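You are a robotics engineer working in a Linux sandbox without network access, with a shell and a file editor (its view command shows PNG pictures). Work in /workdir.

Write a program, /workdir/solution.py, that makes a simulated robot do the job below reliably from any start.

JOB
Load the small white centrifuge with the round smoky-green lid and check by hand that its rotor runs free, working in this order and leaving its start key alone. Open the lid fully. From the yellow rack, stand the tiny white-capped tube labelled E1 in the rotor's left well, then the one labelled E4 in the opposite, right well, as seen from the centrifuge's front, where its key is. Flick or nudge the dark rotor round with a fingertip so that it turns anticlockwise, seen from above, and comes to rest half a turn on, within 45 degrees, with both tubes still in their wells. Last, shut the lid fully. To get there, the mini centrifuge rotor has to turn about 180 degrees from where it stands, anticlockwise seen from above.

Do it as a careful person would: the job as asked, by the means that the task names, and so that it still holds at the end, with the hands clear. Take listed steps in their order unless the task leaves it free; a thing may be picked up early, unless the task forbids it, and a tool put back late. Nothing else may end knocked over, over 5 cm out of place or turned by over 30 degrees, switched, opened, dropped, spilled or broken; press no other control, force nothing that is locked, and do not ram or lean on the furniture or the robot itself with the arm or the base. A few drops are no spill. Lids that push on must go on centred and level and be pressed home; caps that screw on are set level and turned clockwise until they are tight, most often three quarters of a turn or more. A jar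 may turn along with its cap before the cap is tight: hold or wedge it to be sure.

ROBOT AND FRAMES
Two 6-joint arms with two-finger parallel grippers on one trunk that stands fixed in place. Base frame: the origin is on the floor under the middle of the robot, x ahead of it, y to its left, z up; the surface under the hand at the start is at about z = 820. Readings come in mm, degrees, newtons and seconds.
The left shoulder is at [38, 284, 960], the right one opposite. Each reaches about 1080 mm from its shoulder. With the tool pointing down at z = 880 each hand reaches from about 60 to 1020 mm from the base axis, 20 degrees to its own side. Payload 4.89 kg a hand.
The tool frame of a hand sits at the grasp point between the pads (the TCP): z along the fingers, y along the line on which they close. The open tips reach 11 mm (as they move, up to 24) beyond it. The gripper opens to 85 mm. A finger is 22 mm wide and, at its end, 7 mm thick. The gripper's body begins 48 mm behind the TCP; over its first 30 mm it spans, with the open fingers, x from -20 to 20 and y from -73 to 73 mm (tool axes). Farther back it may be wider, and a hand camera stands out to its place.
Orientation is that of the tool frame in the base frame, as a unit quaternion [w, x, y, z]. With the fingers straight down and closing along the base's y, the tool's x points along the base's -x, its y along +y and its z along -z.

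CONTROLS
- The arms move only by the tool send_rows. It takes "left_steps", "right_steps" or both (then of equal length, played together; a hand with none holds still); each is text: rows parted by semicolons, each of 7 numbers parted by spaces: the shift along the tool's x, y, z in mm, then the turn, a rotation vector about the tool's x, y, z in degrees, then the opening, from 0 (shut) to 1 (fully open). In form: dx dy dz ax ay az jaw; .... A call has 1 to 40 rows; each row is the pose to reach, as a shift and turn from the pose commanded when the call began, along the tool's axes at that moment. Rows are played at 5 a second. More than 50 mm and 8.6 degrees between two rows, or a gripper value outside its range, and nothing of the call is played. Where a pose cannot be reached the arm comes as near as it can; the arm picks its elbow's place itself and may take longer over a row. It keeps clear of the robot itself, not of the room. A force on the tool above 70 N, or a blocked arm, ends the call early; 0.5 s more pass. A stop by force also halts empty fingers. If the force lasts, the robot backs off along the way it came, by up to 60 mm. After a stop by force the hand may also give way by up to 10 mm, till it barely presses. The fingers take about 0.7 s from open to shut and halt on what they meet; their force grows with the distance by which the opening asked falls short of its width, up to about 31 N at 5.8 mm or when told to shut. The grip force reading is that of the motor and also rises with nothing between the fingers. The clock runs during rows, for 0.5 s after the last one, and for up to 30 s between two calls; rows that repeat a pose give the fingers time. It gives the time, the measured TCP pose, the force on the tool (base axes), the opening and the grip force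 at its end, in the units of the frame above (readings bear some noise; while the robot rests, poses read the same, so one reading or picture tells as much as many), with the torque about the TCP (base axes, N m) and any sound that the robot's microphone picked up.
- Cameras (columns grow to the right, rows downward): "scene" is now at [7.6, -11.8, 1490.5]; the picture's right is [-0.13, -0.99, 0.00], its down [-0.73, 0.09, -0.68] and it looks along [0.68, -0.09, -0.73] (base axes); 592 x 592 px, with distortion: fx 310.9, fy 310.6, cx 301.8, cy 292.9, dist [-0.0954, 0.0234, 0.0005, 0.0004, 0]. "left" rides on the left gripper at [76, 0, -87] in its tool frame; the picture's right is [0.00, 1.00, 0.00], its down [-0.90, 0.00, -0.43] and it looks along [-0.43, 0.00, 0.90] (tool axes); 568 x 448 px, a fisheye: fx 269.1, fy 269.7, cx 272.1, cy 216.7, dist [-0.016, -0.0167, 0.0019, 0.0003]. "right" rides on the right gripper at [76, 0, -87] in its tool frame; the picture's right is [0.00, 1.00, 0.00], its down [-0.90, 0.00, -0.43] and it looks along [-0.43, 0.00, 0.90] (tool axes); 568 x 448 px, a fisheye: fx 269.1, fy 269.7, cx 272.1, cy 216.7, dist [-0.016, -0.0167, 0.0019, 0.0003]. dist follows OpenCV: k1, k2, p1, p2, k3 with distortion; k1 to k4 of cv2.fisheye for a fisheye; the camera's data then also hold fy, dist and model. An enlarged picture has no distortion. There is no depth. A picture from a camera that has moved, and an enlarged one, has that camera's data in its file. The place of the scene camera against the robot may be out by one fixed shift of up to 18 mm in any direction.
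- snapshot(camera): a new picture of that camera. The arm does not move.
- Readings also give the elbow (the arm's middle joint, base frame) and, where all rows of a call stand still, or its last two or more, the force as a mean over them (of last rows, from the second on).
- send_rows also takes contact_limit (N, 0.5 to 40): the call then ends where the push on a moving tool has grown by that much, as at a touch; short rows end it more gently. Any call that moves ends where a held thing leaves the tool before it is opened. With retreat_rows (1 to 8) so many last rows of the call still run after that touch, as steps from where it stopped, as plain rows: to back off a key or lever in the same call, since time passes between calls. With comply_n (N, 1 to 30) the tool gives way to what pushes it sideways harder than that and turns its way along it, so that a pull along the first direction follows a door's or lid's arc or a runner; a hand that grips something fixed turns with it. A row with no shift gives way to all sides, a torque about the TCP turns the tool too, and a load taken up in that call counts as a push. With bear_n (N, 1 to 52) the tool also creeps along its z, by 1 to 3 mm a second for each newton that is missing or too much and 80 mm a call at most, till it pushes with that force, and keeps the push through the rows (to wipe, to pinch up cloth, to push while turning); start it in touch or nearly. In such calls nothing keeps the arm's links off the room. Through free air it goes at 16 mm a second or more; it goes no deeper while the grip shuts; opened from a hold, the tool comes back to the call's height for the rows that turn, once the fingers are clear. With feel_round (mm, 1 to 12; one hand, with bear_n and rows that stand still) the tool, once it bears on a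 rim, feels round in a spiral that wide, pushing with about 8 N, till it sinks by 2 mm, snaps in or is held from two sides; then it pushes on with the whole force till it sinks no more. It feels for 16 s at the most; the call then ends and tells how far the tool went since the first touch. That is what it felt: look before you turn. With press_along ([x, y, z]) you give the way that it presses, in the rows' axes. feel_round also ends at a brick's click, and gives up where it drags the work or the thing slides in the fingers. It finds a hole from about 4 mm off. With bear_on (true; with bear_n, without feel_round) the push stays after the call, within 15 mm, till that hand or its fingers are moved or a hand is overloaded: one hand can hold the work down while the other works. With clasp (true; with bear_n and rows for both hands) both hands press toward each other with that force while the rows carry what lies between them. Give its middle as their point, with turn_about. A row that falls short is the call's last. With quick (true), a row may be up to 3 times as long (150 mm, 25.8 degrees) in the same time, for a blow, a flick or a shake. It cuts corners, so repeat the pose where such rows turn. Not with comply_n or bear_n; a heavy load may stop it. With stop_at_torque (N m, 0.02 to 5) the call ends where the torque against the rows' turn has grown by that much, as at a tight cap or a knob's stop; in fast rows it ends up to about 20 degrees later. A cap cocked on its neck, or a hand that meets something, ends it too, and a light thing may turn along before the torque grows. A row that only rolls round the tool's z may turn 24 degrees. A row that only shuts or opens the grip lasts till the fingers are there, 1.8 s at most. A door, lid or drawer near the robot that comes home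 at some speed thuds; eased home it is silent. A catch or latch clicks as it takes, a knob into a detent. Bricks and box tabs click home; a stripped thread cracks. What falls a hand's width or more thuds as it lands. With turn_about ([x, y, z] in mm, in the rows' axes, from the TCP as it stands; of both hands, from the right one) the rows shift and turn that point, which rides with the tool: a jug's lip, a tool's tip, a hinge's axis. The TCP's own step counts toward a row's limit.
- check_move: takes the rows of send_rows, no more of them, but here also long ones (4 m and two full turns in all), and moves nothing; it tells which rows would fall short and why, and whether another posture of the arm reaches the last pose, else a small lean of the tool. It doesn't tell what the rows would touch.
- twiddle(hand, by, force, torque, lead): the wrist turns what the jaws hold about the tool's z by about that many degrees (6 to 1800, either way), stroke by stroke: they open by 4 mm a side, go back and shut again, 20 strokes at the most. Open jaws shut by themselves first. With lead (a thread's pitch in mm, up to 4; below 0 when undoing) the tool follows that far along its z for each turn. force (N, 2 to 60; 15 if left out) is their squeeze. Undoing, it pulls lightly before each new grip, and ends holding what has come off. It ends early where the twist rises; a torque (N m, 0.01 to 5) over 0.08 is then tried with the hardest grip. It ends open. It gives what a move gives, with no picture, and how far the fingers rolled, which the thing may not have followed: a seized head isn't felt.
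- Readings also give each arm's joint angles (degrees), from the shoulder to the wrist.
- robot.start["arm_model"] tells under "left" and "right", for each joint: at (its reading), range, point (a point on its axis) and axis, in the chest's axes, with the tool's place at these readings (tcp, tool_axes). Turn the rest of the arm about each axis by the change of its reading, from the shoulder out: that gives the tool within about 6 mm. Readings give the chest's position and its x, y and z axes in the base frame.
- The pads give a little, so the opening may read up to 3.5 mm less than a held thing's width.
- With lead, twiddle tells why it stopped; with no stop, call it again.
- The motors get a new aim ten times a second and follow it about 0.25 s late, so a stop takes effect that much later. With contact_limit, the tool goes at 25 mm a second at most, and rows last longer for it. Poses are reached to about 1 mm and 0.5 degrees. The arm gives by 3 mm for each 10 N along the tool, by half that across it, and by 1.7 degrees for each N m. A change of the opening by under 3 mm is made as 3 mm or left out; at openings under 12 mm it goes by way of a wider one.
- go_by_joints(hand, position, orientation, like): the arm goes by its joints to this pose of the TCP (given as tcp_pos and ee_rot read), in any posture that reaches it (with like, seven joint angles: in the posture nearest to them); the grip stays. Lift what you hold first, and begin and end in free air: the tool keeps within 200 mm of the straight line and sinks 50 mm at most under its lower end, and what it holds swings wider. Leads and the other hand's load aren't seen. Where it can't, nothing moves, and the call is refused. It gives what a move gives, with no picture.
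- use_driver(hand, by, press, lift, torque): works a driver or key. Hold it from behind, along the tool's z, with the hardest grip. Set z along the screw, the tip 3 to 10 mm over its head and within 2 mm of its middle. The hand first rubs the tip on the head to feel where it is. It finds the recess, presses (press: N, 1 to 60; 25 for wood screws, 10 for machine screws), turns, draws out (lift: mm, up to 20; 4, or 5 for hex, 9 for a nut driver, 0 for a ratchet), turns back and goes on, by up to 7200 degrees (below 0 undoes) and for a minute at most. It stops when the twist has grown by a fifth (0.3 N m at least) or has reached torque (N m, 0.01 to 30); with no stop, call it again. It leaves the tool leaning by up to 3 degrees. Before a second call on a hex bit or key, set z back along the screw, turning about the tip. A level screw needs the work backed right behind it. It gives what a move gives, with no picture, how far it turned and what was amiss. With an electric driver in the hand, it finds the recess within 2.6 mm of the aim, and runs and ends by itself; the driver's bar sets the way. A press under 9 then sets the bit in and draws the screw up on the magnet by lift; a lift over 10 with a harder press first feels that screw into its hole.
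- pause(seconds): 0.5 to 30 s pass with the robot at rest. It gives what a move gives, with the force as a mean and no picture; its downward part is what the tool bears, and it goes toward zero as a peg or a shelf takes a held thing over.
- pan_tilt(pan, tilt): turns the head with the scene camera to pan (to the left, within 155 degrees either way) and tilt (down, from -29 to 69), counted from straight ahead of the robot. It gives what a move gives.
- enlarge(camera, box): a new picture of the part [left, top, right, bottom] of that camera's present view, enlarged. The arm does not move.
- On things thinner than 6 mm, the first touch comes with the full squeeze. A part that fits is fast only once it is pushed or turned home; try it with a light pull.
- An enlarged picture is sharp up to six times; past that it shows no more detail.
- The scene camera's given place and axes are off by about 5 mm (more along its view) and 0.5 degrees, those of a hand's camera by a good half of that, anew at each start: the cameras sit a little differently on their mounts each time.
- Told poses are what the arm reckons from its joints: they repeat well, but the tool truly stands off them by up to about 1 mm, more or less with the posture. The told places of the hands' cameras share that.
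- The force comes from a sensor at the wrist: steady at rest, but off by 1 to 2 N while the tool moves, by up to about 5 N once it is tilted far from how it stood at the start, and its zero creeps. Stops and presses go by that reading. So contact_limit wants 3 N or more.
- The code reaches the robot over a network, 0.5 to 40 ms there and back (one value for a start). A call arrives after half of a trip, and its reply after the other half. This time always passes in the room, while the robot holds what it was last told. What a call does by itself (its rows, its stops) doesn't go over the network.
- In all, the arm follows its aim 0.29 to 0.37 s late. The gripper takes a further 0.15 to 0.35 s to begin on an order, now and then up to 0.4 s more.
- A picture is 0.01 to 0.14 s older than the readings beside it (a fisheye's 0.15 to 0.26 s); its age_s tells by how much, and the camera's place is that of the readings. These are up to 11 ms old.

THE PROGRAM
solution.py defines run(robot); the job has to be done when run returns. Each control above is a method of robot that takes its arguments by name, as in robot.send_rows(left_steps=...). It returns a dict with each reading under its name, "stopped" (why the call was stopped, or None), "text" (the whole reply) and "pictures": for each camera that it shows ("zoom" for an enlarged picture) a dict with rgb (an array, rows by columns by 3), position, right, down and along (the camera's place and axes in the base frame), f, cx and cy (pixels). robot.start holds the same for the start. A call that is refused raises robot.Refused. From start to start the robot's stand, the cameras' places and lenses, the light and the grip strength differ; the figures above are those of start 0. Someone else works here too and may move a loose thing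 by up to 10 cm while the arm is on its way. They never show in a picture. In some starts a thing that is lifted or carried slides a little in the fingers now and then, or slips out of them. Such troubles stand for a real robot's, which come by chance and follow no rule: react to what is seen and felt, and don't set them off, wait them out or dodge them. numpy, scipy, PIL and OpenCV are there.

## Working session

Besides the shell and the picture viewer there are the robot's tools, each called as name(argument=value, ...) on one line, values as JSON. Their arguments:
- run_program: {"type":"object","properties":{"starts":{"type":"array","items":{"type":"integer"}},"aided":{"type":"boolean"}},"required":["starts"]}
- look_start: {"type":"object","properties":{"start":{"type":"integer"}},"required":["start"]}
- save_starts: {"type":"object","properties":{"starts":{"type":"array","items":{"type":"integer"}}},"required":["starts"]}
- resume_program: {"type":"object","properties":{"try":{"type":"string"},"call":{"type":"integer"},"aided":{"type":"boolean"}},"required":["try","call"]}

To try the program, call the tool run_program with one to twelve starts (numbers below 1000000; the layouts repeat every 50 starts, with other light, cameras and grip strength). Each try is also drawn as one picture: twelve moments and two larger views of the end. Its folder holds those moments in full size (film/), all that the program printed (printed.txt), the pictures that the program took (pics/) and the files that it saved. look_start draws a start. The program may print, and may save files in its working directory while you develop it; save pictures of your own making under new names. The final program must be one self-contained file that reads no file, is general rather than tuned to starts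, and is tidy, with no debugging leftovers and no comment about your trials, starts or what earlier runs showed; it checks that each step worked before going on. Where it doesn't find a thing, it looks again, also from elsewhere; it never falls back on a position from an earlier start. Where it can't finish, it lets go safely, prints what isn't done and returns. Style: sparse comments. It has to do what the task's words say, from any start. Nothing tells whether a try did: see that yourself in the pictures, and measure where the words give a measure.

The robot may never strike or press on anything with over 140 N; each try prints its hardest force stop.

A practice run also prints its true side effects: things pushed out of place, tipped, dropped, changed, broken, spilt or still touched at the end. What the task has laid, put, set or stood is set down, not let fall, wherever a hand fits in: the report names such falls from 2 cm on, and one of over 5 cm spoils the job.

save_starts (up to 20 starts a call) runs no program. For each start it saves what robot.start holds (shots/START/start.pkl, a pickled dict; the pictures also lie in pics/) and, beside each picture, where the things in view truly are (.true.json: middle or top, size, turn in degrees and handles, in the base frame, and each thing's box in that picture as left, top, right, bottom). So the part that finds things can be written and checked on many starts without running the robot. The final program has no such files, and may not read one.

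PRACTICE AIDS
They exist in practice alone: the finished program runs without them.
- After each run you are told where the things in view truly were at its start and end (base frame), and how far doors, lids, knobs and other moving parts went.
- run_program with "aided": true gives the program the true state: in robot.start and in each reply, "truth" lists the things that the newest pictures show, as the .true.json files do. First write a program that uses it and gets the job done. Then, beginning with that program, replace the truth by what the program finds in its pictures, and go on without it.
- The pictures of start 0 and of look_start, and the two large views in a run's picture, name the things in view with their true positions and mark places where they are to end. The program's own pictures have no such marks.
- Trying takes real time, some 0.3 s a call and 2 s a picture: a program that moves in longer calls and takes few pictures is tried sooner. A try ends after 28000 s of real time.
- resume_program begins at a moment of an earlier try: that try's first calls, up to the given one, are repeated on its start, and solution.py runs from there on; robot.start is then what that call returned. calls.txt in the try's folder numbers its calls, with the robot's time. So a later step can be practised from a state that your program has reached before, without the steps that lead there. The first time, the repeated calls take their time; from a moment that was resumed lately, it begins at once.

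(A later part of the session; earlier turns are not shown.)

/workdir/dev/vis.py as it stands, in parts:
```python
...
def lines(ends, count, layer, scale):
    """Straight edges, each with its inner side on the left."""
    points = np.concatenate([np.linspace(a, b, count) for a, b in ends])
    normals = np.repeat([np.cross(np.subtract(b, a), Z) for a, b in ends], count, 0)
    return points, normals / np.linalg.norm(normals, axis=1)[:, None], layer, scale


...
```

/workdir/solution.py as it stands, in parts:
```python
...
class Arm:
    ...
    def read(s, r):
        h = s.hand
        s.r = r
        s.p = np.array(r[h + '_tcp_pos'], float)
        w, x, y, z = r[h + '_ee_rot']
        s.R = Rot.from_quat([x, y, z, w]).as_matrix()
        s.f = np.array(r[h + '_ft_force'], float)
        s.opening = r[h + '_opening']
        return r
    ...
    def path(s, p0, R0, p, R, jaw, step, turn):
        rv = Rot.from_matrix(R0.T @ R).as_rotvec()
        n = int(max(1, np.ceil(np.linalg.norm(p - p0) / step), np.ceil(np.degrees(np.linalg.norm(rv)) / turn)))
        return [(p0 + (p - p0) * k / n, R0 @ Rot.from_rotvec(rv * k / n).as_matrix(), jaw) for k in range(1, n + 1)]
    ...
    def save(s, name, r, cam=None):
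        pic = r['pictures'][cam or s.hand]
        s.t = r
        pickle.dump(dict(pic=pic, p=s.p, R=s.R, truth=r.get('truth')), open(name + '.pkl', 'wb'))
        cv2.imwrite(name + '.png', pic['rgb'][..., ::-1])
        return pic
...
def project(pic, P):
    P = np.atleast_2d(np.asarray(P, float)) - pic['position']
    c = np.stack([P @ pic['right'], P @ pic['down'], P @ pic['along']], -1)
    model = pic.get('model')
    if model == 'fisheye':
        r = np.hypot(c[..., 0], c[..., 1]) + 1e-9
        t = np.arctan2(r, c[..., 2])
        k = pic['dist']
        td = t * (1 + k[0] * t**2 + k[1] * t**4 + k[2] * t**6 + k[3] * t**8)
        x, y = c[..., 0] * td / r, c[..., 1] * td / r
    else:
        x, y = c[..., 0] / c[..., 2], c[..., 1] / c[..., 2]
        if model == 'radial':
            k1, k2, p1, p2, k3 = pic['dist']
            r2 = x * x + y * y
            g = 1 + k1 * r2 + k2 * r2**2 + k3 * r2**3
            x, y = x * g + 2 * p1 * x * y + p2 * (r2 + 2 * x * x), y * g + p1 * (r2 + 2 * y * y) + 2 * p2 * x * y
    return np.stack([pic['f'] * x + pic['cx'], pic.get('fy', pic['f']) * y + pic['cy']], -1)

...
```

View /workdir/m.png

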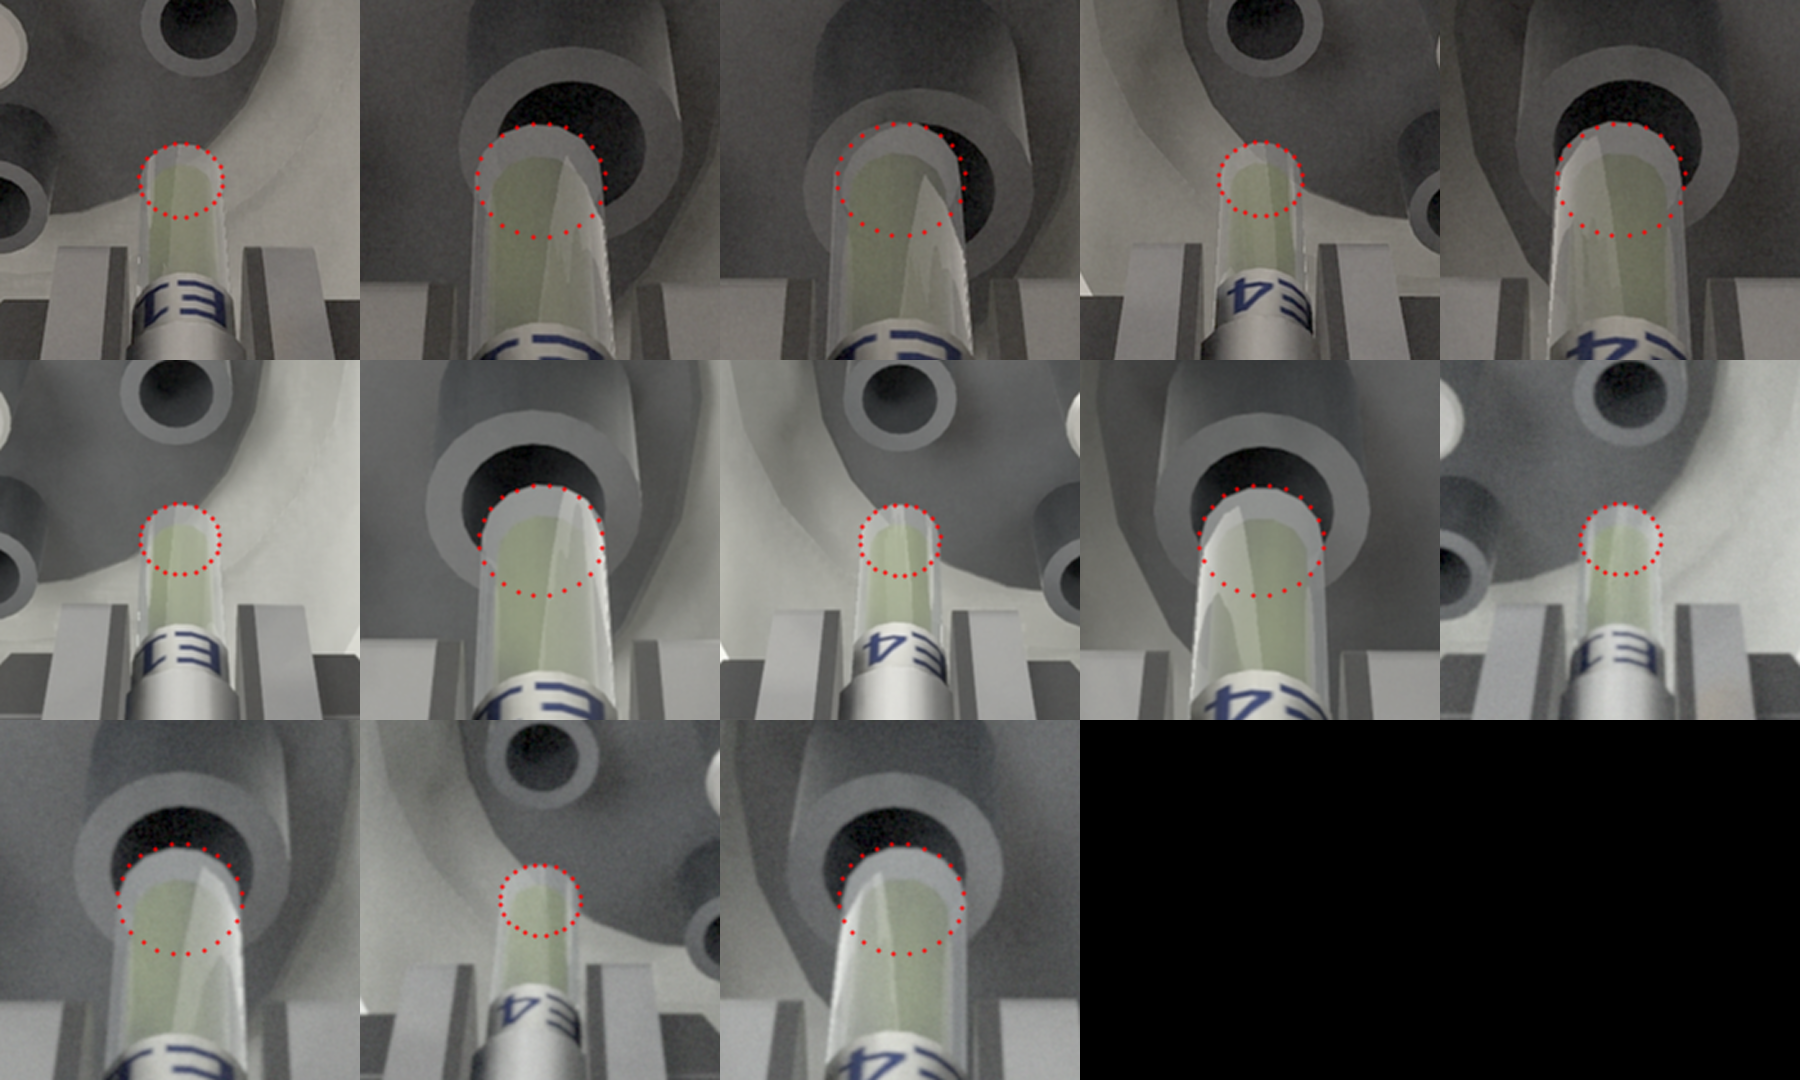

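```bash
cd /workdir/dev; cat > main.py <<'E'
"""Loads the mini centrifuge with tubes E1 and E4, nudges its rotor half a turn and shuts the lid.

The left hand does the work; the right one holds the light machine down while the lid's catch is pulled open.
Lengths are in mm and angles in degrees. A thing's pose is (x, y, z, yaw) of its middle on the bench; the
machine's x runs from its front to its hinge.
"""
import cv2
import numpy as np
from scipy.ndimage import map_coordinates
from scipy.spatial.transform import Rotation

X, Y, Z = np.eye(3)
BENCH = 820.0
HINGE = np.array([78.0, 0.0, 112.0])
LID_RADIUS = 71.4
LEDGE = np.array([-85.0, -36.0, 45.0])
HANDLE_GRIP = np.array([-47.0, 0.0, 142.0])
HANDLE_WIDTH = 52.6
TUBE_FOOT = 4.0
CAP_IN_RACK = 53.7
CAP_IN_WELL = 101.7
FINGERTIP = 24.0
CARRY = BENCH + 192
PARK = {'left': (430.0, 330.0, 1200.0), 'right': (430.0, -330.0, 1200.0)}


class Trouble(Exception):
    pass


def turn(axis, degrees):
    return Rotation.from_rotvec(np.multiply.outer(np.radians(degrees), axis)).as_matrix()


def pointing(heading=0.0, lean=0.0):
    """Tool axes with the fingers down, then leaning forward toward the heading."""
    return turn(Z, heading) @ turn(Y, -lean) @ np.diag([-1.0, 1.0, -1.0])


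def placed(poses):
    """Gives the map from a thing's own points to the base frame, for one pose or many."""
    poses = np.asarray(poses, float)
    spin = np.swapaxes(turn(Z, poses[..., 3]), -1, -2)
    origin = poses[:, None, :3] if poses.ndim > 1 else poses[:3]
    return lambda points: points @ spin + origin


def on_lid(machine, angle, points):
    return placed(machine)((points - HINGE) @ np.swapaxes(turn(Y, angle), -1, -2) + HINGE)


def apart(a, b):
    return np.linalg.norm(np.subtract(a[:2], b[:2]))


def spread(half, step):
    return np.arange(-half, half + step / 2, step)


def grid(centre, *offsets):
    return np.add(centre, np.stack(np.meshgrid(*offsets, indexing='ij'), -1).reshape(-1, len(offsets)))


# Seeing: known outlines are laid over a picture and shifted until they lie on its edges.

def project(camera, points):
    axes = np.array([camera['right'], camera['down'], camera['along']])
    x, y, z = np.moveaxis((points - camera['position']) @ axes.T, -1, 0)
    if camera.get('model') == 'fisheye':
        r = np.hypot(x, y) + 1e-9
        angle = np.arctan2(r, z)
        gain = angle * np.polyval([*camera['dist'][3::-1], 1], angle ** 2) / r
    else:
        gain = 1 / np.maximum(z, 1)
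        if camera.get('model'):
            gain = gain * np.polyval([*camera['dist'][1::-1], 1], (x * x + y * y) * gain ** 2)
    return camera['f'] * gain * x + camera['cx'], camera.get('fy', camera['f']) * gain * y + camera['cy']


class View:
    def __init__(self, picture, offset=0.0):
        self.origin = np.array(picture['position']) + offset
        self.camera = dict(picture, position=self.origin)
        rgb = cv2.GaussianBlur(picture['rgb'].astype(np.float32), (0, 0), 1.0)
        r, g, b = np.moveaxis(np.log(rgb + 8), -1, 0)
        lit = g >= np.median(g)
        red, blue = (c - g - np.median((c - g)[lit]) for c in (r, b))
        self.layers = {'light': g, 'white': b,
                       'teal': np.maximum(-red - 1.5 * np.abs(blue), 0),
                       'yellow': np.maximum(-blue - 2 * np.abs(red - 0.15), 0)}

    def sample(self, layer, points):
        u, v = project(self.camera, points)
        return map_coordinates(self.layers[layer], [v, u], order=1, cval=np.nan)

    def score(self, outline, place, gap):
        """How well (-1 to 1) the outline's inner side stands out from its outer side, a gap away from it."""
        votes = []
        for points, normals, layer, contrast in outline:
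            inner, outer = (self.sample(layer, place(points + side * gap * normals)) for side in (-1, 1))
            votes.append(np.nan_to_num(np.tanh((inner - outer) / contrast)))
        return np.concatenate(votes, -1).mean(-1)

    def best(self, outline, poses, gap, placing=placed):
        parts = np.array_split(poses, len(poses) // 2000 + 1)
        scores = np.concatenate([self.score(outline, placing(part), gap) for part in parts])
        return poses[scores.argmax()], scores.max()

    def refine(self, outline, pose, gaps, rates, placing=placed):
        moves = grid(0, *[[0, -rate, rate] if rate else [0] for rate in rates])
        for gap in gaps:
            for step in (gap / 2, gap / 5):
                for _ in range(12):
                    before = pose
                    pose, score = self.best(outline, pose + step * moves, gap, placing)
                    if np.array_equal(pose, before):
                        break
        return pose, score


def circle(centre, radius, count, layer, contrast, middle=0.0, half=180.0):
    normals = turn(Z, middle + half * np.linspace(-1, 1, 2 * count + 1)[1::2]) @ X
    return np.add(centre, radius * normals), normals, layer, contrast


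def lines(ends, count, layer, contrast):
    """Straight edges, each with its inner side on the left."""
    points = np.concatenate([np.linspace(a, b, count) for a, b in ends])
    normals = np.repeat([np.cross(np.subtract(b, a), Z) for a, b in ends], count, 0)
    return points, normals / np.linalg.norm(normals, axis=1)[:, None], layer, contrast


def box(centre, half_x, half_y, count, layer, contrast):
    corners = np.add(centre, np.array([[1, -1, 0], [1, 1, 0], [-1, 1, 0], [-1, -1, 0]]) * [half_x, half_y, 0])
    sides = zip(corners, np.roll(corners, -1, 0))
    return lines([(0.9 * a + 0.1 * b, 0.1 * a + 0.9 * b) for a, b in sides], count, layer, contrast)


LID = [circle([0, 0, 113.5], LID_RADIUS, 72, 'teal', 0.1)]
BODY = [lines([([-100, 65, 38], [-100, -65, 38])], 36, 'light', 0.6),
        lines([([-90, -75, 38], [-30, -75, 38]), ([-30, 75, 38], [-90, 75, 38])], 12, 'light', 0.6),
        box([77.5, 0, 114], 3, 22, 4, 'light', 0.6)]
WELLS = turn(Z, [90, 270, 0, 180]) @ X * 34 + 74 * Z  # left, right, back, front
HUB = [circle([0, 0, 81.5], 8, 28, 'light', 0.8)]
HOLES = grid(0, [-10.25, 10.25], [-30.75, -10.25, 10.25, 30.75], [22])
RACK_RIM = [box([0, 0, 20], 21, 45, 14, 'yellow', 0.6)]
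RACK = [box(hole, 6.25, 6.25, 4, 'light', -0.4) for hole in HOLES]
CAP = [circle([0, 0, 0], 6.5, 48, 'white', 0.5)]
LETTER = [[(50, 5), (7, 5), (7, 55), (50, 55)], [(7, 29), (47, 29)]]
LABELS = {'E1': LETTER + [[(68, 15), (88, 5), (88, 55)], [(67, 55), (105, 55)]],
          'E4': LETTER + [[(96, 55), (96, 5), (92, 5), (64, 43), (109, 43)]]}


def fit_machine(view, near):
    pose, _ = view.best(LID, grid(near, spread(80, 4), spread(80, 4), [0], [0]), 5)
    pose, _ = view.best(BODY, grid([*pose[:2], BENCH, 0], [0], [0], [0], spread(180, 2)), 5)
    return view.refine(LID + BODY, pose, (5, 2.5, 1.2), (1, 1, 1.5, 0.7))


def fit_rotor(view, near, filled=0):
    outline = HUB + [circle(well, 6, 28, 'light', -0.5) for well in WELLS[filled:]]
    swing = spread(90 if filled == 2 else 45, 3)
    pose, _ = view.best(outline, grid(near, spread(12, 2), spread(12, 2), [0], swing), 1.5)
    return view.refine(outline, pose, (1.5, 0.8, 0.4), (1, 1, 0 if filled else 3, 1.7))


def fit_rack(view, near):
    pose, _ = view.best(RACK_RIM, grid([*near[:2], BENCH, 0], spread(60, 4), spread(60, 4), [0], spread(90, 7.5)), 5)
    pose, _ = view.best(RACK, grid(pose, spread(8, 2), spread(8, 2), [0], spread(6, 3)), 2.5)
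    return view.refine(RACK, pose, (2, 1, 0.5), (1, 1, 0, 1.5))


def fit_cap(view, near):
    pose, _ = view.best(CAP, grid([*near, 0], spread(5, 1), spread(5, 1), [0], [0]), 1.2)
    pose, score = view.refine(CAP, pose, (1.0, 0.5), (1, 1, 0, 0))
    return pose[:3], score


def bearing(view, point):
    return np.degrees(np.arctan2(*(view.origin - point)[1::-1]))


def fit_foot(view, near):
    """Finds the lower rim of the held tube, taking it to be as high as near."""
    rim = [circle([0, 0, 0], 5.2, 40, 'light', 0.3, bearing(view, near), 85)]
    pose, _ = view.best(rim, grid([*near, 0], spread(12, 0.4), spread(2, 0.4), [0], [0]), 0.6)
    pose, score = view.refine(rim, pose, (0.4,), (1, 1, 0, 0))
    return pose[:3], score


def fit_lid(view, machine):
    def hinged(angles):
        return lambda points: on_lid(machine, angles[:, 0], points)
    angle, _ = view.best(LID, grid(50, spread(54, 2)), 5, hinged)
    angle, score = view.refine(LID, angle, (3, 1.5), (0.5,), hinged)
    return angle[0], score


def read_label(view, cap):
    """Unrolls the label under a cap; gives the text that it shows, or None."""
    ring = turn(Z, bearing(view, cap) + spread(85, 1)) @ X * 5.3
    points = cap + ring + np.multiply.outer(np.arange(-10, -25, -0.1), Z)[:, None]
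    strip = np.nan_to_num(np.exp(view.sample('light', points))).astype(np.float32)
    likeness = []
    for text, strokes in LABELS.items():
        pattern = np.ones((76, 120), np.float32)
        cv2.polylines(pattern, [np.int32(np.add(stroke, (4, 8))) for stroke in strokes], False, 0, 10)
        pattern = cv2.GaussianBlur(pattern, (0, 0), 2.5)
        likeness.append((cv2.matchTemplate(strip, pattern, cv2.TM_CCOEFF_NORMED).max(), text))
    (other, _), (top, text) = sorted(likeness)[-2:]
    return text if top > 0.7 and top > other + 0.1 else None


def bench_points(step):
    return grid([680, 0, BENCH], spread(330, step), spread(540, step), [0])


def yellow_spots(view):
    """Middles of the yellow things on the bench that are about as large as the rack."""
    points = bench_points(3) + 15 * Z
    mask = np.nan_to_num(view.sample('yellow', points)).reshape(len(spread(330, 3)), -1) > 0.4
    mask = cv2.morphologyEx(mask.astype(np.uint8), cv2.MORPH_CLOSE, np.ones((7, 7), np.uint8))
    count, parts = cv2.connectedComponents(mask)
    spots = [points[parts.ravel() == k] for k in range(1, count)]
    return [spot.mean(0) for spot in spots if 1500 < 9 * len(spot) < 12000]


class Arm:
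    def __init__(self, robot, hand):
        self.robot, self.hand = robot, hand
        self.note(robot.start)
        self.aim_pos, self.aim_rot = self.pos, self.rot
        self.jaw = min(1.0, self.opening / 85)
        self.lens = robot.start['pictures'][hand]
        self.mount = {key: self.rot.T @ self.lens[key] for key in ('right', 'down', 'along')}
        self.eye = self.rot.T @ (self.lens['position'] - self.pos)
        self.eye_error = np.zeros(3)

    def note(self, reply):
        w, x, y, z = reply[self.hand + '_ee_rot']
        self.rot = Rotation.from_quat([x, y, z, w]).as_matrix()
        self.pos = np.array(reply[self.hand + '_tcp_pos'], float)
        self.force = np.array(reply[self.hand + '_ft_force'], float)
        self.opening = reply[self.hand + '_opening']
        self.clicked = 'click' in reply['text']

    def play(self, poses, loaded=False, **limits):
        """Plays poses (position, axes) as rows; tells whether the last was reached. A loaded hand may lag."""
        rows = []
        for pos, rot in poses:
            shift = self.aim_rot.T @ (pos - self.aim_pos)
            twist = Rotation.from_matrix(self.aim_rot.T @ rot).as_rotvec(degrees=True)
            rows.append(' '.join('%.3f' % value for value in (*shift, *twist, self.jaw)))
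        reply = self.robot.send_rows(**{self.hand + '_steps': '; '.join(rows)}, **limits)
        self.note(reply)
        pos, rot = poses[-1]
        miss = Rotation.from_matrix(rot.T @ self.rot).as_rotvec()
        reached = not reply['stopped'] and (loaded or np.linalg.norm(self.pos - pos) < 4 and np.linalg.norm(miss) < 0.03)
        # Rows count from the commanded pose, which is not told: keep its estimate close to the readings.
        trust = 1.0 if not reached else 0.0 if loaded else 0.5
        self.aim_pos = pos + trust * (self.pos - pos)
        self.aim_rot = rot @ Rotation.from_rotvec(trust * miss).as_matrix()
        return reached

    def reach(self, pos, rot=None, jaw=None, step=30.0, hold=1, **limits):
        start, base = self.aim_pos, self.aim_rot
        twist = Rotation.from_matrix(base.T @ (base if rot is None else rot)).as_rotvec()
        count = int(np.ceil(max(1, np.linalg.norm(pos - start) / step, np.degrees(np.linalg.norm(twist)) / 7)))
        poses = [(start + k * (pos - start), base @ Rotation.from_rotvec(k * twist).as_matrix())
                 for k in np.minimum(np.arange(1, count + hold + 1) / count, 1)]
        self.jaw = self.jaw if jaw is None else jaw
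        return all(self.play(poses[k:k + 40], **limits) for k in range(0, len(poses), 40))

    def go(self, pos, rot=None, **options):
        if not self.reach(pos, rot, **options):
            raise Trouble('the %s hand did not get to %s' % (self.hand, np.round(pos).tolist()))

    def settle(self, pos, rot):
        for _ in range(4):
            if apart(self.pos, pos) < 0.25:
                break
            self.go(pos, rot)

    def grip(self, jaw):
        self.reach(self.aim_pos, jaw=jaw, hold=4, loaded=True)

    def look(self, point=None, radius=0.0):
        """A picture from the hand; with a point, enlarged to show that radius around it."""
        if point is None:
            picture = self.robot.snapshot(camera=self.hand)['pictures'][self.hand]
        else:
            camera = dict(self.lens, position=self.pos + self.rot @ (self.eye + self.eye_error))
            camera.update({key: self.rot @ axis for key, axis in self.mount.items()})
            size = np.array(self.lens['rgb'].shape[1::-1])
            half = min(camera['f'] * np.arctan(radius / np.linalg.norm(point - camera['position'])), 0.45 * size[1])
            centre = np.clip(project(camera, point), half, size - half - 1)
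            frame = [int(edge) for edge in (*(centre - half), *(centre + half))]
            picture = self.robot.enlarge(camera=self.hand, box=frame)['pictures']['zoom']
        return View(picture, self.rot @ self.eye_error)

    def park(self):
        self.go(np.array(PARK[self.hand]), pointing())


class Job:
    def __init__(self, robot):
        self.robot = robot
        self.hand, self.helper = Arm(robot, 'left'), Arm(robot, 'right')
        self.machine = self.rotor = self.rack = None
        self.filled = 0

    def at(self, *point):
        return placed(self.machine)(np.array(point, float))

    def facing(self, heading=0.0, lean=0.0):
        return pointing(self.machine[3] + heading, lean)

    def scene_views(self):
        for pan, tilt in ((0, 42), (25, 45), (-25, 45), (0, 58)):
            self.robot.pan_tilt(pan=pan, tilt=tilt)
            yield View(self.robot.snapshot(camera='scene')['pictures']['scene'])

    def survey(self, fit, near, stand, height, radius):
        """Views a thing with the wrist turned three ways, which also shows how the camera is off its mount."""
        poses, rots = [], []
        for heading in (60, -60, 0):
            self.hand.go(stand, pointing(heading), jaw=1)
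            pose, score = fit(self.hand.look(near[:3] + height * Z, radius), near)
            if score < 0.5:
                return None
            poses.append(pose)
            rots.append(self.hand.rot)
        poses = np.array(poses)
        system = np.vstack([np.c_[np.eye(2), -rot[:2, :2]] for rot in rots])
        found = np.linalg.lstsq(system, poses[:, :2].ravel(), rcond=None)[0]
        if np.abs(system @ found - poses[:, :2].ravel()).max() > 1.5:
            return None
        self.hand.eye_error += [*found[2:], poses[:, 2].mean() - BENCH]
        return np.array([*found[:2], BENCH, np.median(poses[:, 3])])

    def find_machine(self):
        self.hand.park()
        self.helper.park()
        for view in self.scene_views():
            points = bench_points(6)
            near, score = view.best(LID, np.c_[points, np.zeros(len(points))], 9)
            if score > 0.35:
                self.machine = self.survey(fit_machine, near, near[:3] + [-30, 0, 212], 87, 130)
                if self.machine is not None:
                    return
                self.hand.park()
        raise Trouble('the centrifuge is not to be seen')

    def machine_stayed(self):
        pose, score = fit_machine(self.hand.look(self.at(-10, 0, 87), 130), self.machine)
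        return score > 0.45 and apart(pose, self.machine) < 3 and abs(pose[3] - self.machine[3]) < 3

    def lid_angle(self):
        angle, score = fit_lid(self.hand.look(), self.machine)
        if score < 0.15:
            raise Trouble('the lid is not to be seen')
        return angle

    def hold_down(self, depth):
        """Presses the right fingertips on the ledge before the bowl."""
        rot = self.facing(68, 50)
        spot = self.at(*LEDGE) - FINGERTIP * rot[:, 2] + 8 * Z
        self.helper.go(spot + [-60, -90, 130], pointing(30, 20), jaw=0)
        if not (self.machine_stayed() and self.helper.reach(spot + [0, -5, 22], rot, contact_limit=5)):
            return False
        if not self.machine_stayed():
            return False
        self.helper.reach(spot - 8 * Z, rot, step=3, contact_limit=4)
        if abs(self.helper.pos[2] - spot[2]) > 5:
            return False
        return self.helper.reach(self.helper.aim_pos - depth * Z, step=2, hold=2, loaded=True)

    def handle(self, angle):
        return on_lid(self.machine, angle, HANDLE_GRIP), self.facing(0, 48 - angle)

    def unlatch(self):
        """Pulls the lid out of its catch and raises it until a finger fits under it."""
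        pos, rot = self.handle(0)
        self.hand.go(pos - 55 * rot[:, 2], rot, jaw=1)
        if self.hand.reach(pos, rot, step=15, contact_limit=6):
            rest = self.hand.force
            self.hand.grip(0)
            if abs(self.hand.opening - HANDLE_WIDTH) < 4:
                pulled = self.hand.play([self.handle(a) for a in np.linspace(1, 15, 20)], True, contact_limit=45)
                if pulled and np.linalg.norm(self.hand.force - rest) < 11:
                    self.hand.play([self.handle(a) for a in np.linspace(18, 40, 8)], True)
                elif self.hand.opening > HANDLE_WIDTH - 4:
                    self.hand.reach(pos, rot, step=2, loaded=True)
        self.hand.grip(1)
        self.hand.reach(self.hand.aim_pos - 38 * self.hand.rot[:, 2])

    def under_lid(self, angle, back=0.0):
        rot = self.facing(0, 75)
        tip = on_lid(self.machine, angle, HINGE - 135 * X) - (3 + back) * turn(Z, self.machine[3]) @ X
        return tip - FINGERTIP * rot[:, 2], rot

    def lift_helper(self):
        self.helper.reach(self.helper.aim_pos + [0, -8, 40])
        self.helper.go(self.helper.aim_pos + [-60, -90, 100], pointing(30, 20))
        self.helper.park()

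    def open_lid(self):
        for depth in (12, 16, 16, 16):
            self.find_machine()
            held = self.hold_down(depth)
            if held:
                self.unlatch()
            self.lift_helper()
            if held:
                self.hand.go(self.at(-100, 0, 262), self.facing(0, 30))
                self.hand.go(*self.under_lid(26, 45), jaw=0)
                angle = self.lid_angle()
                if angle > 20:
                    break
                self.hand.go(self.at(-130, 0, 262), self.facing(0, 30))
        else:
            raise Trouble('the lid does not come out of its catch')
        for _ in range(3):
            start = min(angle - 14, 84)
            self.hand.go(*self.under_lid(start, 45))
            self.hand.play([self.under_lid(start, back) for back in (30, 15)]
                           + [self.under_lid(a) for a in np.arange(start, 95, 3)])
            self.hand.play([self.under_lid(a) for a in np.arange(95, 106, 0.6)], contact_limit=3)
            self.hand.go(*self.under_lid(100, 70))
            angle = self.lid_angle()
            if angle > 97:
                return
        raise Trouble('the lid does not stay fully open')

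    def find_rotor(self):
        self.hand.go(self.at(-40, 0, 210), pointing(), jaw=1)
        for shift in (0, 15):
            self.rotor = self.survey(fit_rotor, self.machine, self.at(-shift, 0, 165), 70, 65)
            if self.rotor is not None:
                self.machine[:2] = self.rotor[:2]
                self.start_yaw = self.rotor[3]
                return
        raise Trouble('the rotor is not to be seen')

    def see_rotor(self, expected_turn=0.0):
        view = self.hand.look(self.at(0, 0, 80), 68)
        pose, score = fit_rotor(view, self.rotor + [0, 0, 0, expected_turn], self.filled)
        if score < 0.4:
            raise Trouble('the rotor is not to be seen')
        self.rotor = np.array([*pose[:2], BENCH, pose[3]])
        self.machine[:2] = pose[:2]
        return view

    def check_rotor(self, expected_turn=0.0):
        self.hand.go(self.at(0, 0, 170), pointing(), jaw=1)
        view = self.see_rotor(expected_turn)
        for well in placed(self.rotor)(WELLS[:self.filled]):
            if fit_cap(view, np.array([*well[:2], BENCH + CAP_IN_WELL]))[1] < 0.45:
                raise Trouble('a tube is not standing in its well')

    def rack_places(self):
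        if self.rack is not None:
            yield self.rack
        self.hand.go(np.array([*self.hand.aim_pos[:2], CARRY]), pointing())
        self.hand.park()
        for view in self.scene_views():
            yield from sorted(yellow_spots(view), key=lambda spot: apart(spot, self.machine))[:2]
            self.hand.park()

    def find_tube(self, label):
        """Gives the top of the cap of the tube with this label."""
        for near in self.rack_places():
            middle = np.array([*near[:2], BENCH])
            if not self.hand.reach(middle + (CARRY - BENCH) * Z, pointing(), jaw=1):
                continue
            self.hand.go(middle + 150 * Z, pointing())
            view = self.hand.look(middle + 30 * Z, 95)
            rack, score = fit_rack(view, near)
            if score < 0.55:
                continue
            self.rack = rack
            holes = placed(rack)(HOLES * [1, 1, 0] + CAP_IN_RACK * Z)
            caps = [cap for cap, score in (fit_cap(view, hole) for hole in holes) if score > 0.55]
            for heading in rack[3] + np.array([0, 30, -30]) if caps else ():
                self.hand.go(rack[:3] + turn(Z, heading) @ [-50, 0, 104], pointing(heading, 25))
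                view = self.hand.look(rack[:3] + 30 * Z, 58)
                for cap in caps:
                    if read_label(view, cap) == label:
                        return cap
            self.hand.go(middle + (CARRY - BENCH) * Z, pointing())
        raise Trouble('tube %s is not to be found in the yellow rack' % label)

    def pick(self, label):
        """Takes the tube by its cap; gives how far its foot lies beyond the TCP."""
        for _ in range(4):
            cap = self.find_tube(label)
            rot = pointing(self.rack[3])
            self.hand.go(cap + 42 * Z, rot, jaw=0.4)
            cap, score = fit_cap(self.hand.look(cap - 12 * Z, 30), cap)
            if score < 0.55:
                continue
            self.hand.go(cap + 30 * Z, rot)
            self.hand.settle(cap + 30 * Z, rot)
            if self.hand.reach(cap + 5 * Z, rot, step=5, contact_limit=4):
                self.hand.grip(0)
                length = self.hand.pos[2] - BENCH - TUBE_FOOT
                if self.holding() and self.hand.reach(cap + 32 * Z, rot, step=6):
                    if self.hand.reach(np.array([*cap[:2], CARRY]), rot, step=20) and self.holding():
                        return length
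            self.hand.grip(0.4)
            self.hand.go(np.array([*cap[:2], CARRY]), rot)
        raise Trouble('tube %s could not be picked up' % label)

    def holding(self):
        return self.hand.jaw == 0 and 8 < self.hand.opening < 16

    def insert(self, length):
        """Lowers the held tube into the next well; a touch on the rim shows how far it really sticks out."""
        hand, rot = self.hand, pointing()
        well = placed(self.rotor)(WELLS[self.filled])
        hand.go(np.array([*well[:2], CARRY]), rot, step=20)
        for offset in ((0, 0), (0, 0), (0.8, 0), (-0.8, 0), (0, 0.8), (0, -0.8), (1.6, 0), (-1.6, 0)):
            hand.go(well + (length + 27) * Z, rot, step=15)
            view = self.see_rotor()
            well = placed(self.rotor)(WELLS[self.filled])
            foot, score = fit_foot(view, hand.pos + length * hand.rot[:, 2])
            if not self.holding():
                break
            held = hand.rot.T @ (foot - hand.pos) if score > 0.5 else length * Z
            entry = well + (*offset, 0) - rot @ held
            if hand.reach(entry + 4 * Z, rot, step=4, contact_limit=3):
                hand.settle(entry + 4 * Z, rot)
                hand.reach(entry - 25 * Z, rot, step=1.5, contact_limit=3)
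            depth = entry[2] - hand.pos[2]
            if depth > 12:
                hand.grip(0.27)
                hand.go(hand.aim_pos + 45 * Z, step=15)
                self.filled += 1
                return
            length -= depth
            hand.go(hand.aim_pos + 8 * Z)
        raise Trouble('the tube does not go into its well')

    def load(self, label):
        if self.rotor is None:
            self.find_rotor()
        self.insert(self.pick(label))
        self.check_rotor()

    def behind_sleeve(self, direction, height):
        tip = self.rotor[:3] + turn(Z, direction) @ X * 31 + height * Z
        return tip + FINGERTIP * Z, pointing(direction - 180)

    def spin(self):
        """Nudges an empty sleeve along, a quarter turn at a time; it runs 28 degrees ahead of the fingertip."""
        for _ in range(5):
            left = self.start_yaw + 180 - self.rotor[3]
            if left < 12:
                break
            first = (self.rotor[3] - 75) % 180 + 75
            last = min(first + left, first + 95, 275)
            self.hand.go(*self.behind_sleeve(first - 36, 145), jaw=0)
            self.hand.go(*self.behind_sleeve(first - 36, 112))
            if self.hand.reach(*self.behind_sleeve(first - 36, 70), step=4, contact_limit=3):
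                self.hand.play([self.behind_sleeve(a, 70) for a in np.linspace(first - 36, last - 29, 26)[1:]])
                self.hand.reach(*self.behind_sleeve(last - 34, 70))
                expected = last - first
            else:
                expected = 0
            self.hand.go(np.array([*self.hand.aim_pos[:2], BENCH + 170]))
            self.check_rotor(expected)
        if abs(self.start_yaw + 180 - self.rotor[3]) > 35:
            raise Trouble('the rotor has turned by %.0f degrees' % (self.rotor[3] - self.start_yaw))

    def hook(self, angle, back=0.0):
        """The shut fingers lie slantwise behind the left edge of the lid."""
        outward = turn(Z, -75) @ -X
        upright = turn(Z, self.machine[3]) @ turn(Y, 100)
        along, across = upright @ (Z - outward) / 2 ** 0.5, -upright @ (Z + outward) / 2 ** 0.5
        edge = on_lid(self.machine, angle, np.array([-4, 0, 115]) + LID_RADIUS * outward)
        return edge - 16 * across - (8 + back) * along, np.c_[across, np.cross(along, across), along]

    def over_lid(self, angle):
        """The lower edge of the shut fingertips lies on the lid, before its handle."""
        rot = self.facing(0, 32)
        return on_lid(self.machine, angle, np.array([-62, 0, 116])) - rot @ [11, 0, FINGERTIP], rot

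    def shut_lid(self):
        hand = self.hand
        hand.go(self.at(-30, 60, 220), pointing(), jaw=0)
        hand.go(*self.hook(100, 70))
        angle = 100
        for _ in range(3):
            start = min(angle + 6, 100)
            hand.go(*self.hook(start, 70))
            if hand.reach(*self.hook(start), step=5, contact_limit=4):
                hand.play([self.hook(a) for a in np.linspace(start, 45, 20)[1:]], contact_limit=8)
            hand.go(hand.aim_pos - 70 * hand.rot[:, 2])
            angle = self.lid_angle()
            if angle < 52:
                break
        else:
            raise Trouble('the lid does not come forward')
        hand.go(self.at(-110, 70, 280), self.facing(-20, 40))
        for _ in range(3):
            pos, rot = self.over_lid(angle + 12)
            hand.go(pos - 30 * rot[:, 2], rot)
            hand.play([(pos, rot)] + [self.over_lid(a) for a in np.arange(angle + 9, 7, -2.5)], contact_limit=8)
            rest, clicked = hand.force, False
            for a in np.arange(6, -7, -0.8):
                hand.reach(*self.over_lid(a), hold=0, step=5, loaded=True)
                clicked |= hand.clicked
                if clicked and a < 0 or np.linalg.norm(hand.force - rest) > 42:
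                    break
            hand.reach(*self.over_lid(6), step=5)
            hand.go(self.at(-75, 0, 200), self.facing(0, 32))
            angle = self.lid_angle()
            if angle < (4 if clicked else 1):
                return
        raise Trouble('the lid does not click shut')

    def clear(self):
        for arm in (self.hand, self.helper):
            arm.reach(arm.aim_pos - 60 * arm.rot[:, 2])
            arm.reach(np.array(PARK[arm.hand]), pointing())


def run(robot):
    job = Job(robot)
    steps = [('open the lid', job.open_lid),
             ('stand E1 in the left well', lambda: job.load('E1')),
             ('stand E4 in the right well', lambda: job.load('E4')),
             ('turn the rotor half a turn', job.spin),
             ('shut the lid', job.shut_lid)]
    try:
        while steps:
            steps[0][1]()
            steps.pop(0)
        print('Done: both tubes are loaded, the rotor ran free for half a turn and the lid is shut.')
    except (Trouble, robot.Refused) as trouble:
        print('Stopped because %s. Not done: %s.' % (trouble, '; '.join(name for name, _ in steps)))
    job.clear()
E
cat > dbg.py <<'E'


# ---- development wrapper
import pickle, traceback
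np.set_printoptions(precision=2, suppress=True, linewidth=220)
_log = open('log.txt', 'w')
def log(*a): print(*a, file=_log, flush=True)
TRUE = {}
class Proxy:
    def __init__(s, robot): s.r, s.start, s.Refused, s.n, s.last = robot, robot.start, robot.Refused, 0, robot.start
    def __getattr__(s, name):
        def call(**kw):
            r = getattr(s.r, name)(**kw); s.n += 1
            if 'left_tcp_pos' in r: s.last = r
            if r.get('pictures'):
                pic = list(r['pictures'].values())[0]
                pickle.dump(dict(pic=pic, p=JOB.hand.pos, R=JOB.hand.rot, off=JOB.hand.eye_error.copy(), machine=None if JOB.machine is None else JOB.machine.copy(), rotor=JOB.rotor, filled=JOB.filled, truth=r.get('truth'), where=where()), open('p%03d.pkl' % s.n, 'wb'))
                t = r.get('truth') or []
                T = {x['name'].replace('mini centrifuge ', ''): x for x in t}
                log('#%d PIC' % s.n, where(), {k: (T[k]['centre'][:2], T[k].get('now', T[k].get('yaw'))) for k in ('lid', 'mini centrifuge', 'rotor', 'micro tube rack') if k in T}, [(x['centre'], x['tilt']) for x in t if x['name'] == 'micro tube'])
            return r
        return call
def where(): return '>'.join(f.name for f in traceback.extract_stack() if f.name in Job.__dict__ and f.name != '__init__')
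_play = Arm.play
def play(s, poses, loaded=False, **kw):
    ok = _play(s, poses, loaded, **kw); r = s.robot.last
    extra = [l for l in r['text'].split('\n') if not l.startswith(('left', 'right', 'chest', 'head', 'time', 'stopped'))]
    log('#%d' % s.robot.n, s.hand[0], where().split('>')[-1], len(poses), 'to', np.round(poses[-1][0], 1), 'err', np.round(s.pos - poses[-1][0], 1), 'f', s.force, 'o', s.opening, 't', r['time_s'], '' if ok else 'SHORT', (r['stopped'] or '')[:110], *extra)
    return ok
Arm.play = play
def spy(name):
    f = globals()[name]
    def g(*a, **k):
        out = f(*a, **k); log('   ', name, *(out if isinstance(out, tuple) else [out])); return out
    globals()[name] = g
for _n in 'fit_machine fit_rotor fit_rack fit_cap fit_foot fit_lid read_label yellow_spots'.split(): spy(_n)
_survey = Job.survey
def survey(s, *a):
    out = _survey(s, *a); log('    SURVEY', out, s.hand.eye_error); return out
Job.survey = survey
_init = Job.__init__
def init(s, robot):
    global JOB
    JOB = s; _init(s, robot)
Job.__init__ = init
_run = run
def run(robot): _run(Proxy(robot))
E
cat main.py dbg.py > ../solution.py; python -c "
import sys; sys.path.insert(0,'.')
from main import *
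import pickle,json
for s in range(40):
    st=pickle.load(open(f'../shots/{s}/start.pkl','rb'));v=View(st['pictures']['scene'])
    T=[t for t in json.load(open(f'../shots/{s}/pics/000_scene.true.json'))['things'] if t['name']=='mini centrifuge lid']
    p=bench_points(6);n,sc=v.best(LID,np.c_[p,np.zeros(len(p))],9)
    c=np.array(T[0]['centre'])+[4,0,0] if T else np.zeros(3)
    print(s,n[:2]-c[:2],round(sc,2),[np.round((y-c)[:2]).tolist() for y in yellow_spots(v)],end=' | ')
"; rm -f ../p0*.pkl ../log.txt
```

```text
0 [17. -2.] 0.81 [[-136.0, 5.0], [-90.0, -479.0]] | 1 [15. -6.] 0.83 [[-140.0, 4.0], [-95.0, -481.0]] | 2 [-13.   6.] 0.84 [[-166.0, 13.0], [-116.0, -475.0]] | 3 [ 7. 10.] 0.82 [[-145.0, 18.0], [-105.0, -465.0]] | 4 [1. 8.] 0.81 [[-154.0, 18.0], [-113.0, -457.0]] | 5 [19. 18.] 0.79 [[-140.0, 24.0], [-90.0, -467.0]] | 6 [-7. -2.] 0.79 [[-157.0, 8.0], [-111.0, -481.0]] | 7 [ 33. -12.] 0.78 [[-124.0, -4.0], [-83.0, -494.0]] | 8 [17. -6.] 0.81 [[-135.0, 3.0], [-86.0, -480.0]] | 9 [19.  4.] 0.78 [[-134.0, 11.0], [-89.0, -471.0]] | 10 [ 13. -22.] 0.82 [[-137.0, -11.0], [-91.0, -472.0]] | 11 [ 1. -6.] 0.82 [[-152.0, 4.0], [-108.0, -477.0]] | 12 [-1.  4.] 0.76 [[-150.0, 10.0], [-108.0, -470.0]] | 13 [ 9. -6.] 0.79 [[-143.0, 3.0], [-103.0, -479.0]] | 14 [17. 12.] 0.83 [[-130.0, 19.0], [-90.0, -459.0]] | 15 [ 1. -8.] 0.83 [[-152.0, 2.0], [-109.0, -481.0]] | 16 [ 7. 14.] 0.75 [[-144.0, 21.0], [-102.0, -453.0]] | 17 [1. 0.] 0.8 [[-150.0, 6.0], [-102.0, -485.0]] | 18 [29. 10.] 0.69 [[-129.0, 16.0], [-88.0, -470.0]] | 19 [-21.   0.] 0.79 [[-168.0, 12.0], [-121.0, -466.0]] | 20 [ 17. -12.] 0.78 [[-139.0, -2.0], [-97.0, -487.0]] | 21 [13.  4.] 0.78 [[-141.0, 13.0], [-98.0, -465.0]] | 22 [1. 8.] 0.79 [[-153.0, 16.0], [-112.0, -453.0]] | 23 [13.  6.] 0.75 [[-137.0, 15.0],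 [-93.0, -470.0]] | 24 [  3. -12.] 0.82 [[-148.0, -3.0], [-100.0, -487.0]] | 25 [11. 12.] 0.8 [[-143.0, 20.0], [-93.0, -469.0]] | 26 [-5. -2.] 0.83 [[-151.0, 2.0], [-101.0, -478.0]] | 27 [-5.  2.] 0.82 [[-156.0, 13.0], [-114.0, -456.0]] | 28 [ 7. 12.] 0.85 [[-144.0, 24.0], [-96.0, -461.0]] | 29 [23.  0.] 0.74 [[-129.0, 10.0], [-81.0, -480.0]] | 30 [ 7. -2.] 0.83 [[-142.0, 6.0], [-103.0, -475.0]] | 31 [7. 2.] 0.79 [[-150.0, 12.0], [-103.0, -461.0]] | 32 [ 7. -6.] 0.83 [[-141.0, 3.0], [-99.0, -477.0]] | 33 [11.  0.] 0.82 [[-137.0, 7.0], [-94.0, -474.0]] | 34 [13. -8.] 0.78 [[-141.0, 3.0], [-103.0, -476.0]] | 35 [13. -4.] 0.82 [[-142.0, 9.0], [-97.0, -460.0]] | 36 [25.  6.] 0.79 [[-131.0, 13.0], [-85.0, -476.0]] | 37 [17.  0.] 0.76 [[-138.0, 8.0], [-95.0, -481.0]] | 38 [19.  4.] 0.86 [[-134.0, 12.0], [-89.0, -472.0]] | 39 [  7. -10.] 0.84 [[-143.0, -1.0], [-103.0, -463.0]] | 
```

run_program(starts=[2], aided=true)

```text
start 2: the program ran to its end; ended at 47 s after 24 calls; force stops 0; side effects: none; picture: runs/013_start2/film.png
truly, at the start (base frame, mm): mini centrifuge lid middle [761.0, 0.0, 935.0], turned to -0.0 degrees (shut 0.0, open 100.0); micro tube middle [610.0, 41.0, 849.0], turned -84.0 degrees; micro tube middle [610.0, -21.0, 849.0], turned -104.0 degrees; sample tube middle [616.0, 192.0, 879.0], turned -100.0 degrees; sample tube middle [616.0, 221.0, 879.0], turned -92.0 degrees; sample tube middle [616.0, 250.0, 879.0], turned -75.0 degrees; sample tube middle [616.0, 279.0, 879.0], turned -74.0 degrees; sample tube middle [616.0, 308.0, 879.0], turned -115.0 degrees; sample tube middle [645.0, 279.0, 879.0], turned -102.0 degrees; sample tube middle [645.0, 308.0, 879.0], turned -101.0 degrees; tube rack middle [630.0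, 250.0, 847.0], turned -90.0 degrees
truly, at the end (base frame, mm): mini centrifuge lid middle [772.0, 34.0, 958.0], turned to 16.9 degrees (shut 0.0, open 100.0); micro tube middle [610.0, 41.0, 849.0], turned -84.0 degrees; mini centrifuge left well top [767.0, 68.0, 872.0], turned -83.0 degrees; micro tube middle [610.0, -21.0, 849.0], turned -104.0 degrees; mini centrifuge right well top [775.0, 1.0, 872.0], turned -83.0 degrees; mini centrifuge rotor middle [771.0, 34.0, 876.0], turned to -0.6 degrees (shut 0.0, open 360.0); mini centrifuge start key middle [665.0, 56.0, 847.0], slid to -0.0 (shut 0.0, open 2.0); sample tube middle [616.0, 192.0, 879.0], turned -100.0 degrees; micro tube rack middle [620.0, 10.0, 831.0], turned -90.0 degrees; sample tube middle [616.0, 221.0, 879.0], turned -92.0 degrees; block heater power switch middle [694.0, 186.0, 866.0], turned to -7.0 degrees (shut -7.0, open 7.0); mini centrifuge middle [764.0, 33.0, 874.0], turned -83.0 degrees; sample tube middle [616.0, 250.0, 879.0], turned -75.0 degrees; block heater setpoint dial middle [691.0, 242.0, 862.0], turned to 0.0 degrees (shut 0.0, open 270.0); sample tube middle [616.0, 279.0, 879.0], turned -74.0 degrees; sample tube middle [645.0, 279.0, 879.0], turned -102.0 degrees
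truly, parts that move: mini centrifuge lid turns from 0 (shut) to 100 (open) degrees: -0 at the start, -0 to 16.9 on the way, 16.9 at the end; block heater setpoint dial turns from 0 (shut) to 270 (open) degrees: 0 at the start, 0 to 0 on the way, 0 at the end; block heater power switch turns from -7 (shut) to 7 (open) degrees: -7 at the start, -7 to -7 on the way, -7 at the end; lab timer add key slides from 0 (shut) to 2 (open) mm: -0 at the start, -0 to -0 on the way, -0 at the end; lab timer start key slides from 0 (shut) to 2 (open) mm: -0 at the start, -0 to -0 on the way, -0 at the end; mini centrifuge start key slides from 0 (shut) to 2 (open) mm: -0 at the start, -0 to -0 on the way, -0 at the end; mini centrifuge rotor turns from 0 (shut) to 360 (open) degrees: -0.6 at the start, -0.6 to -0.6 on the way, -0.6 at the end
Stopped because 45 is not a number from 0.5 to 40. Not done: open the lid; stand E1 in the left well; stand E4 in the right well; turn the rotor half a turn; shut the lid.
```

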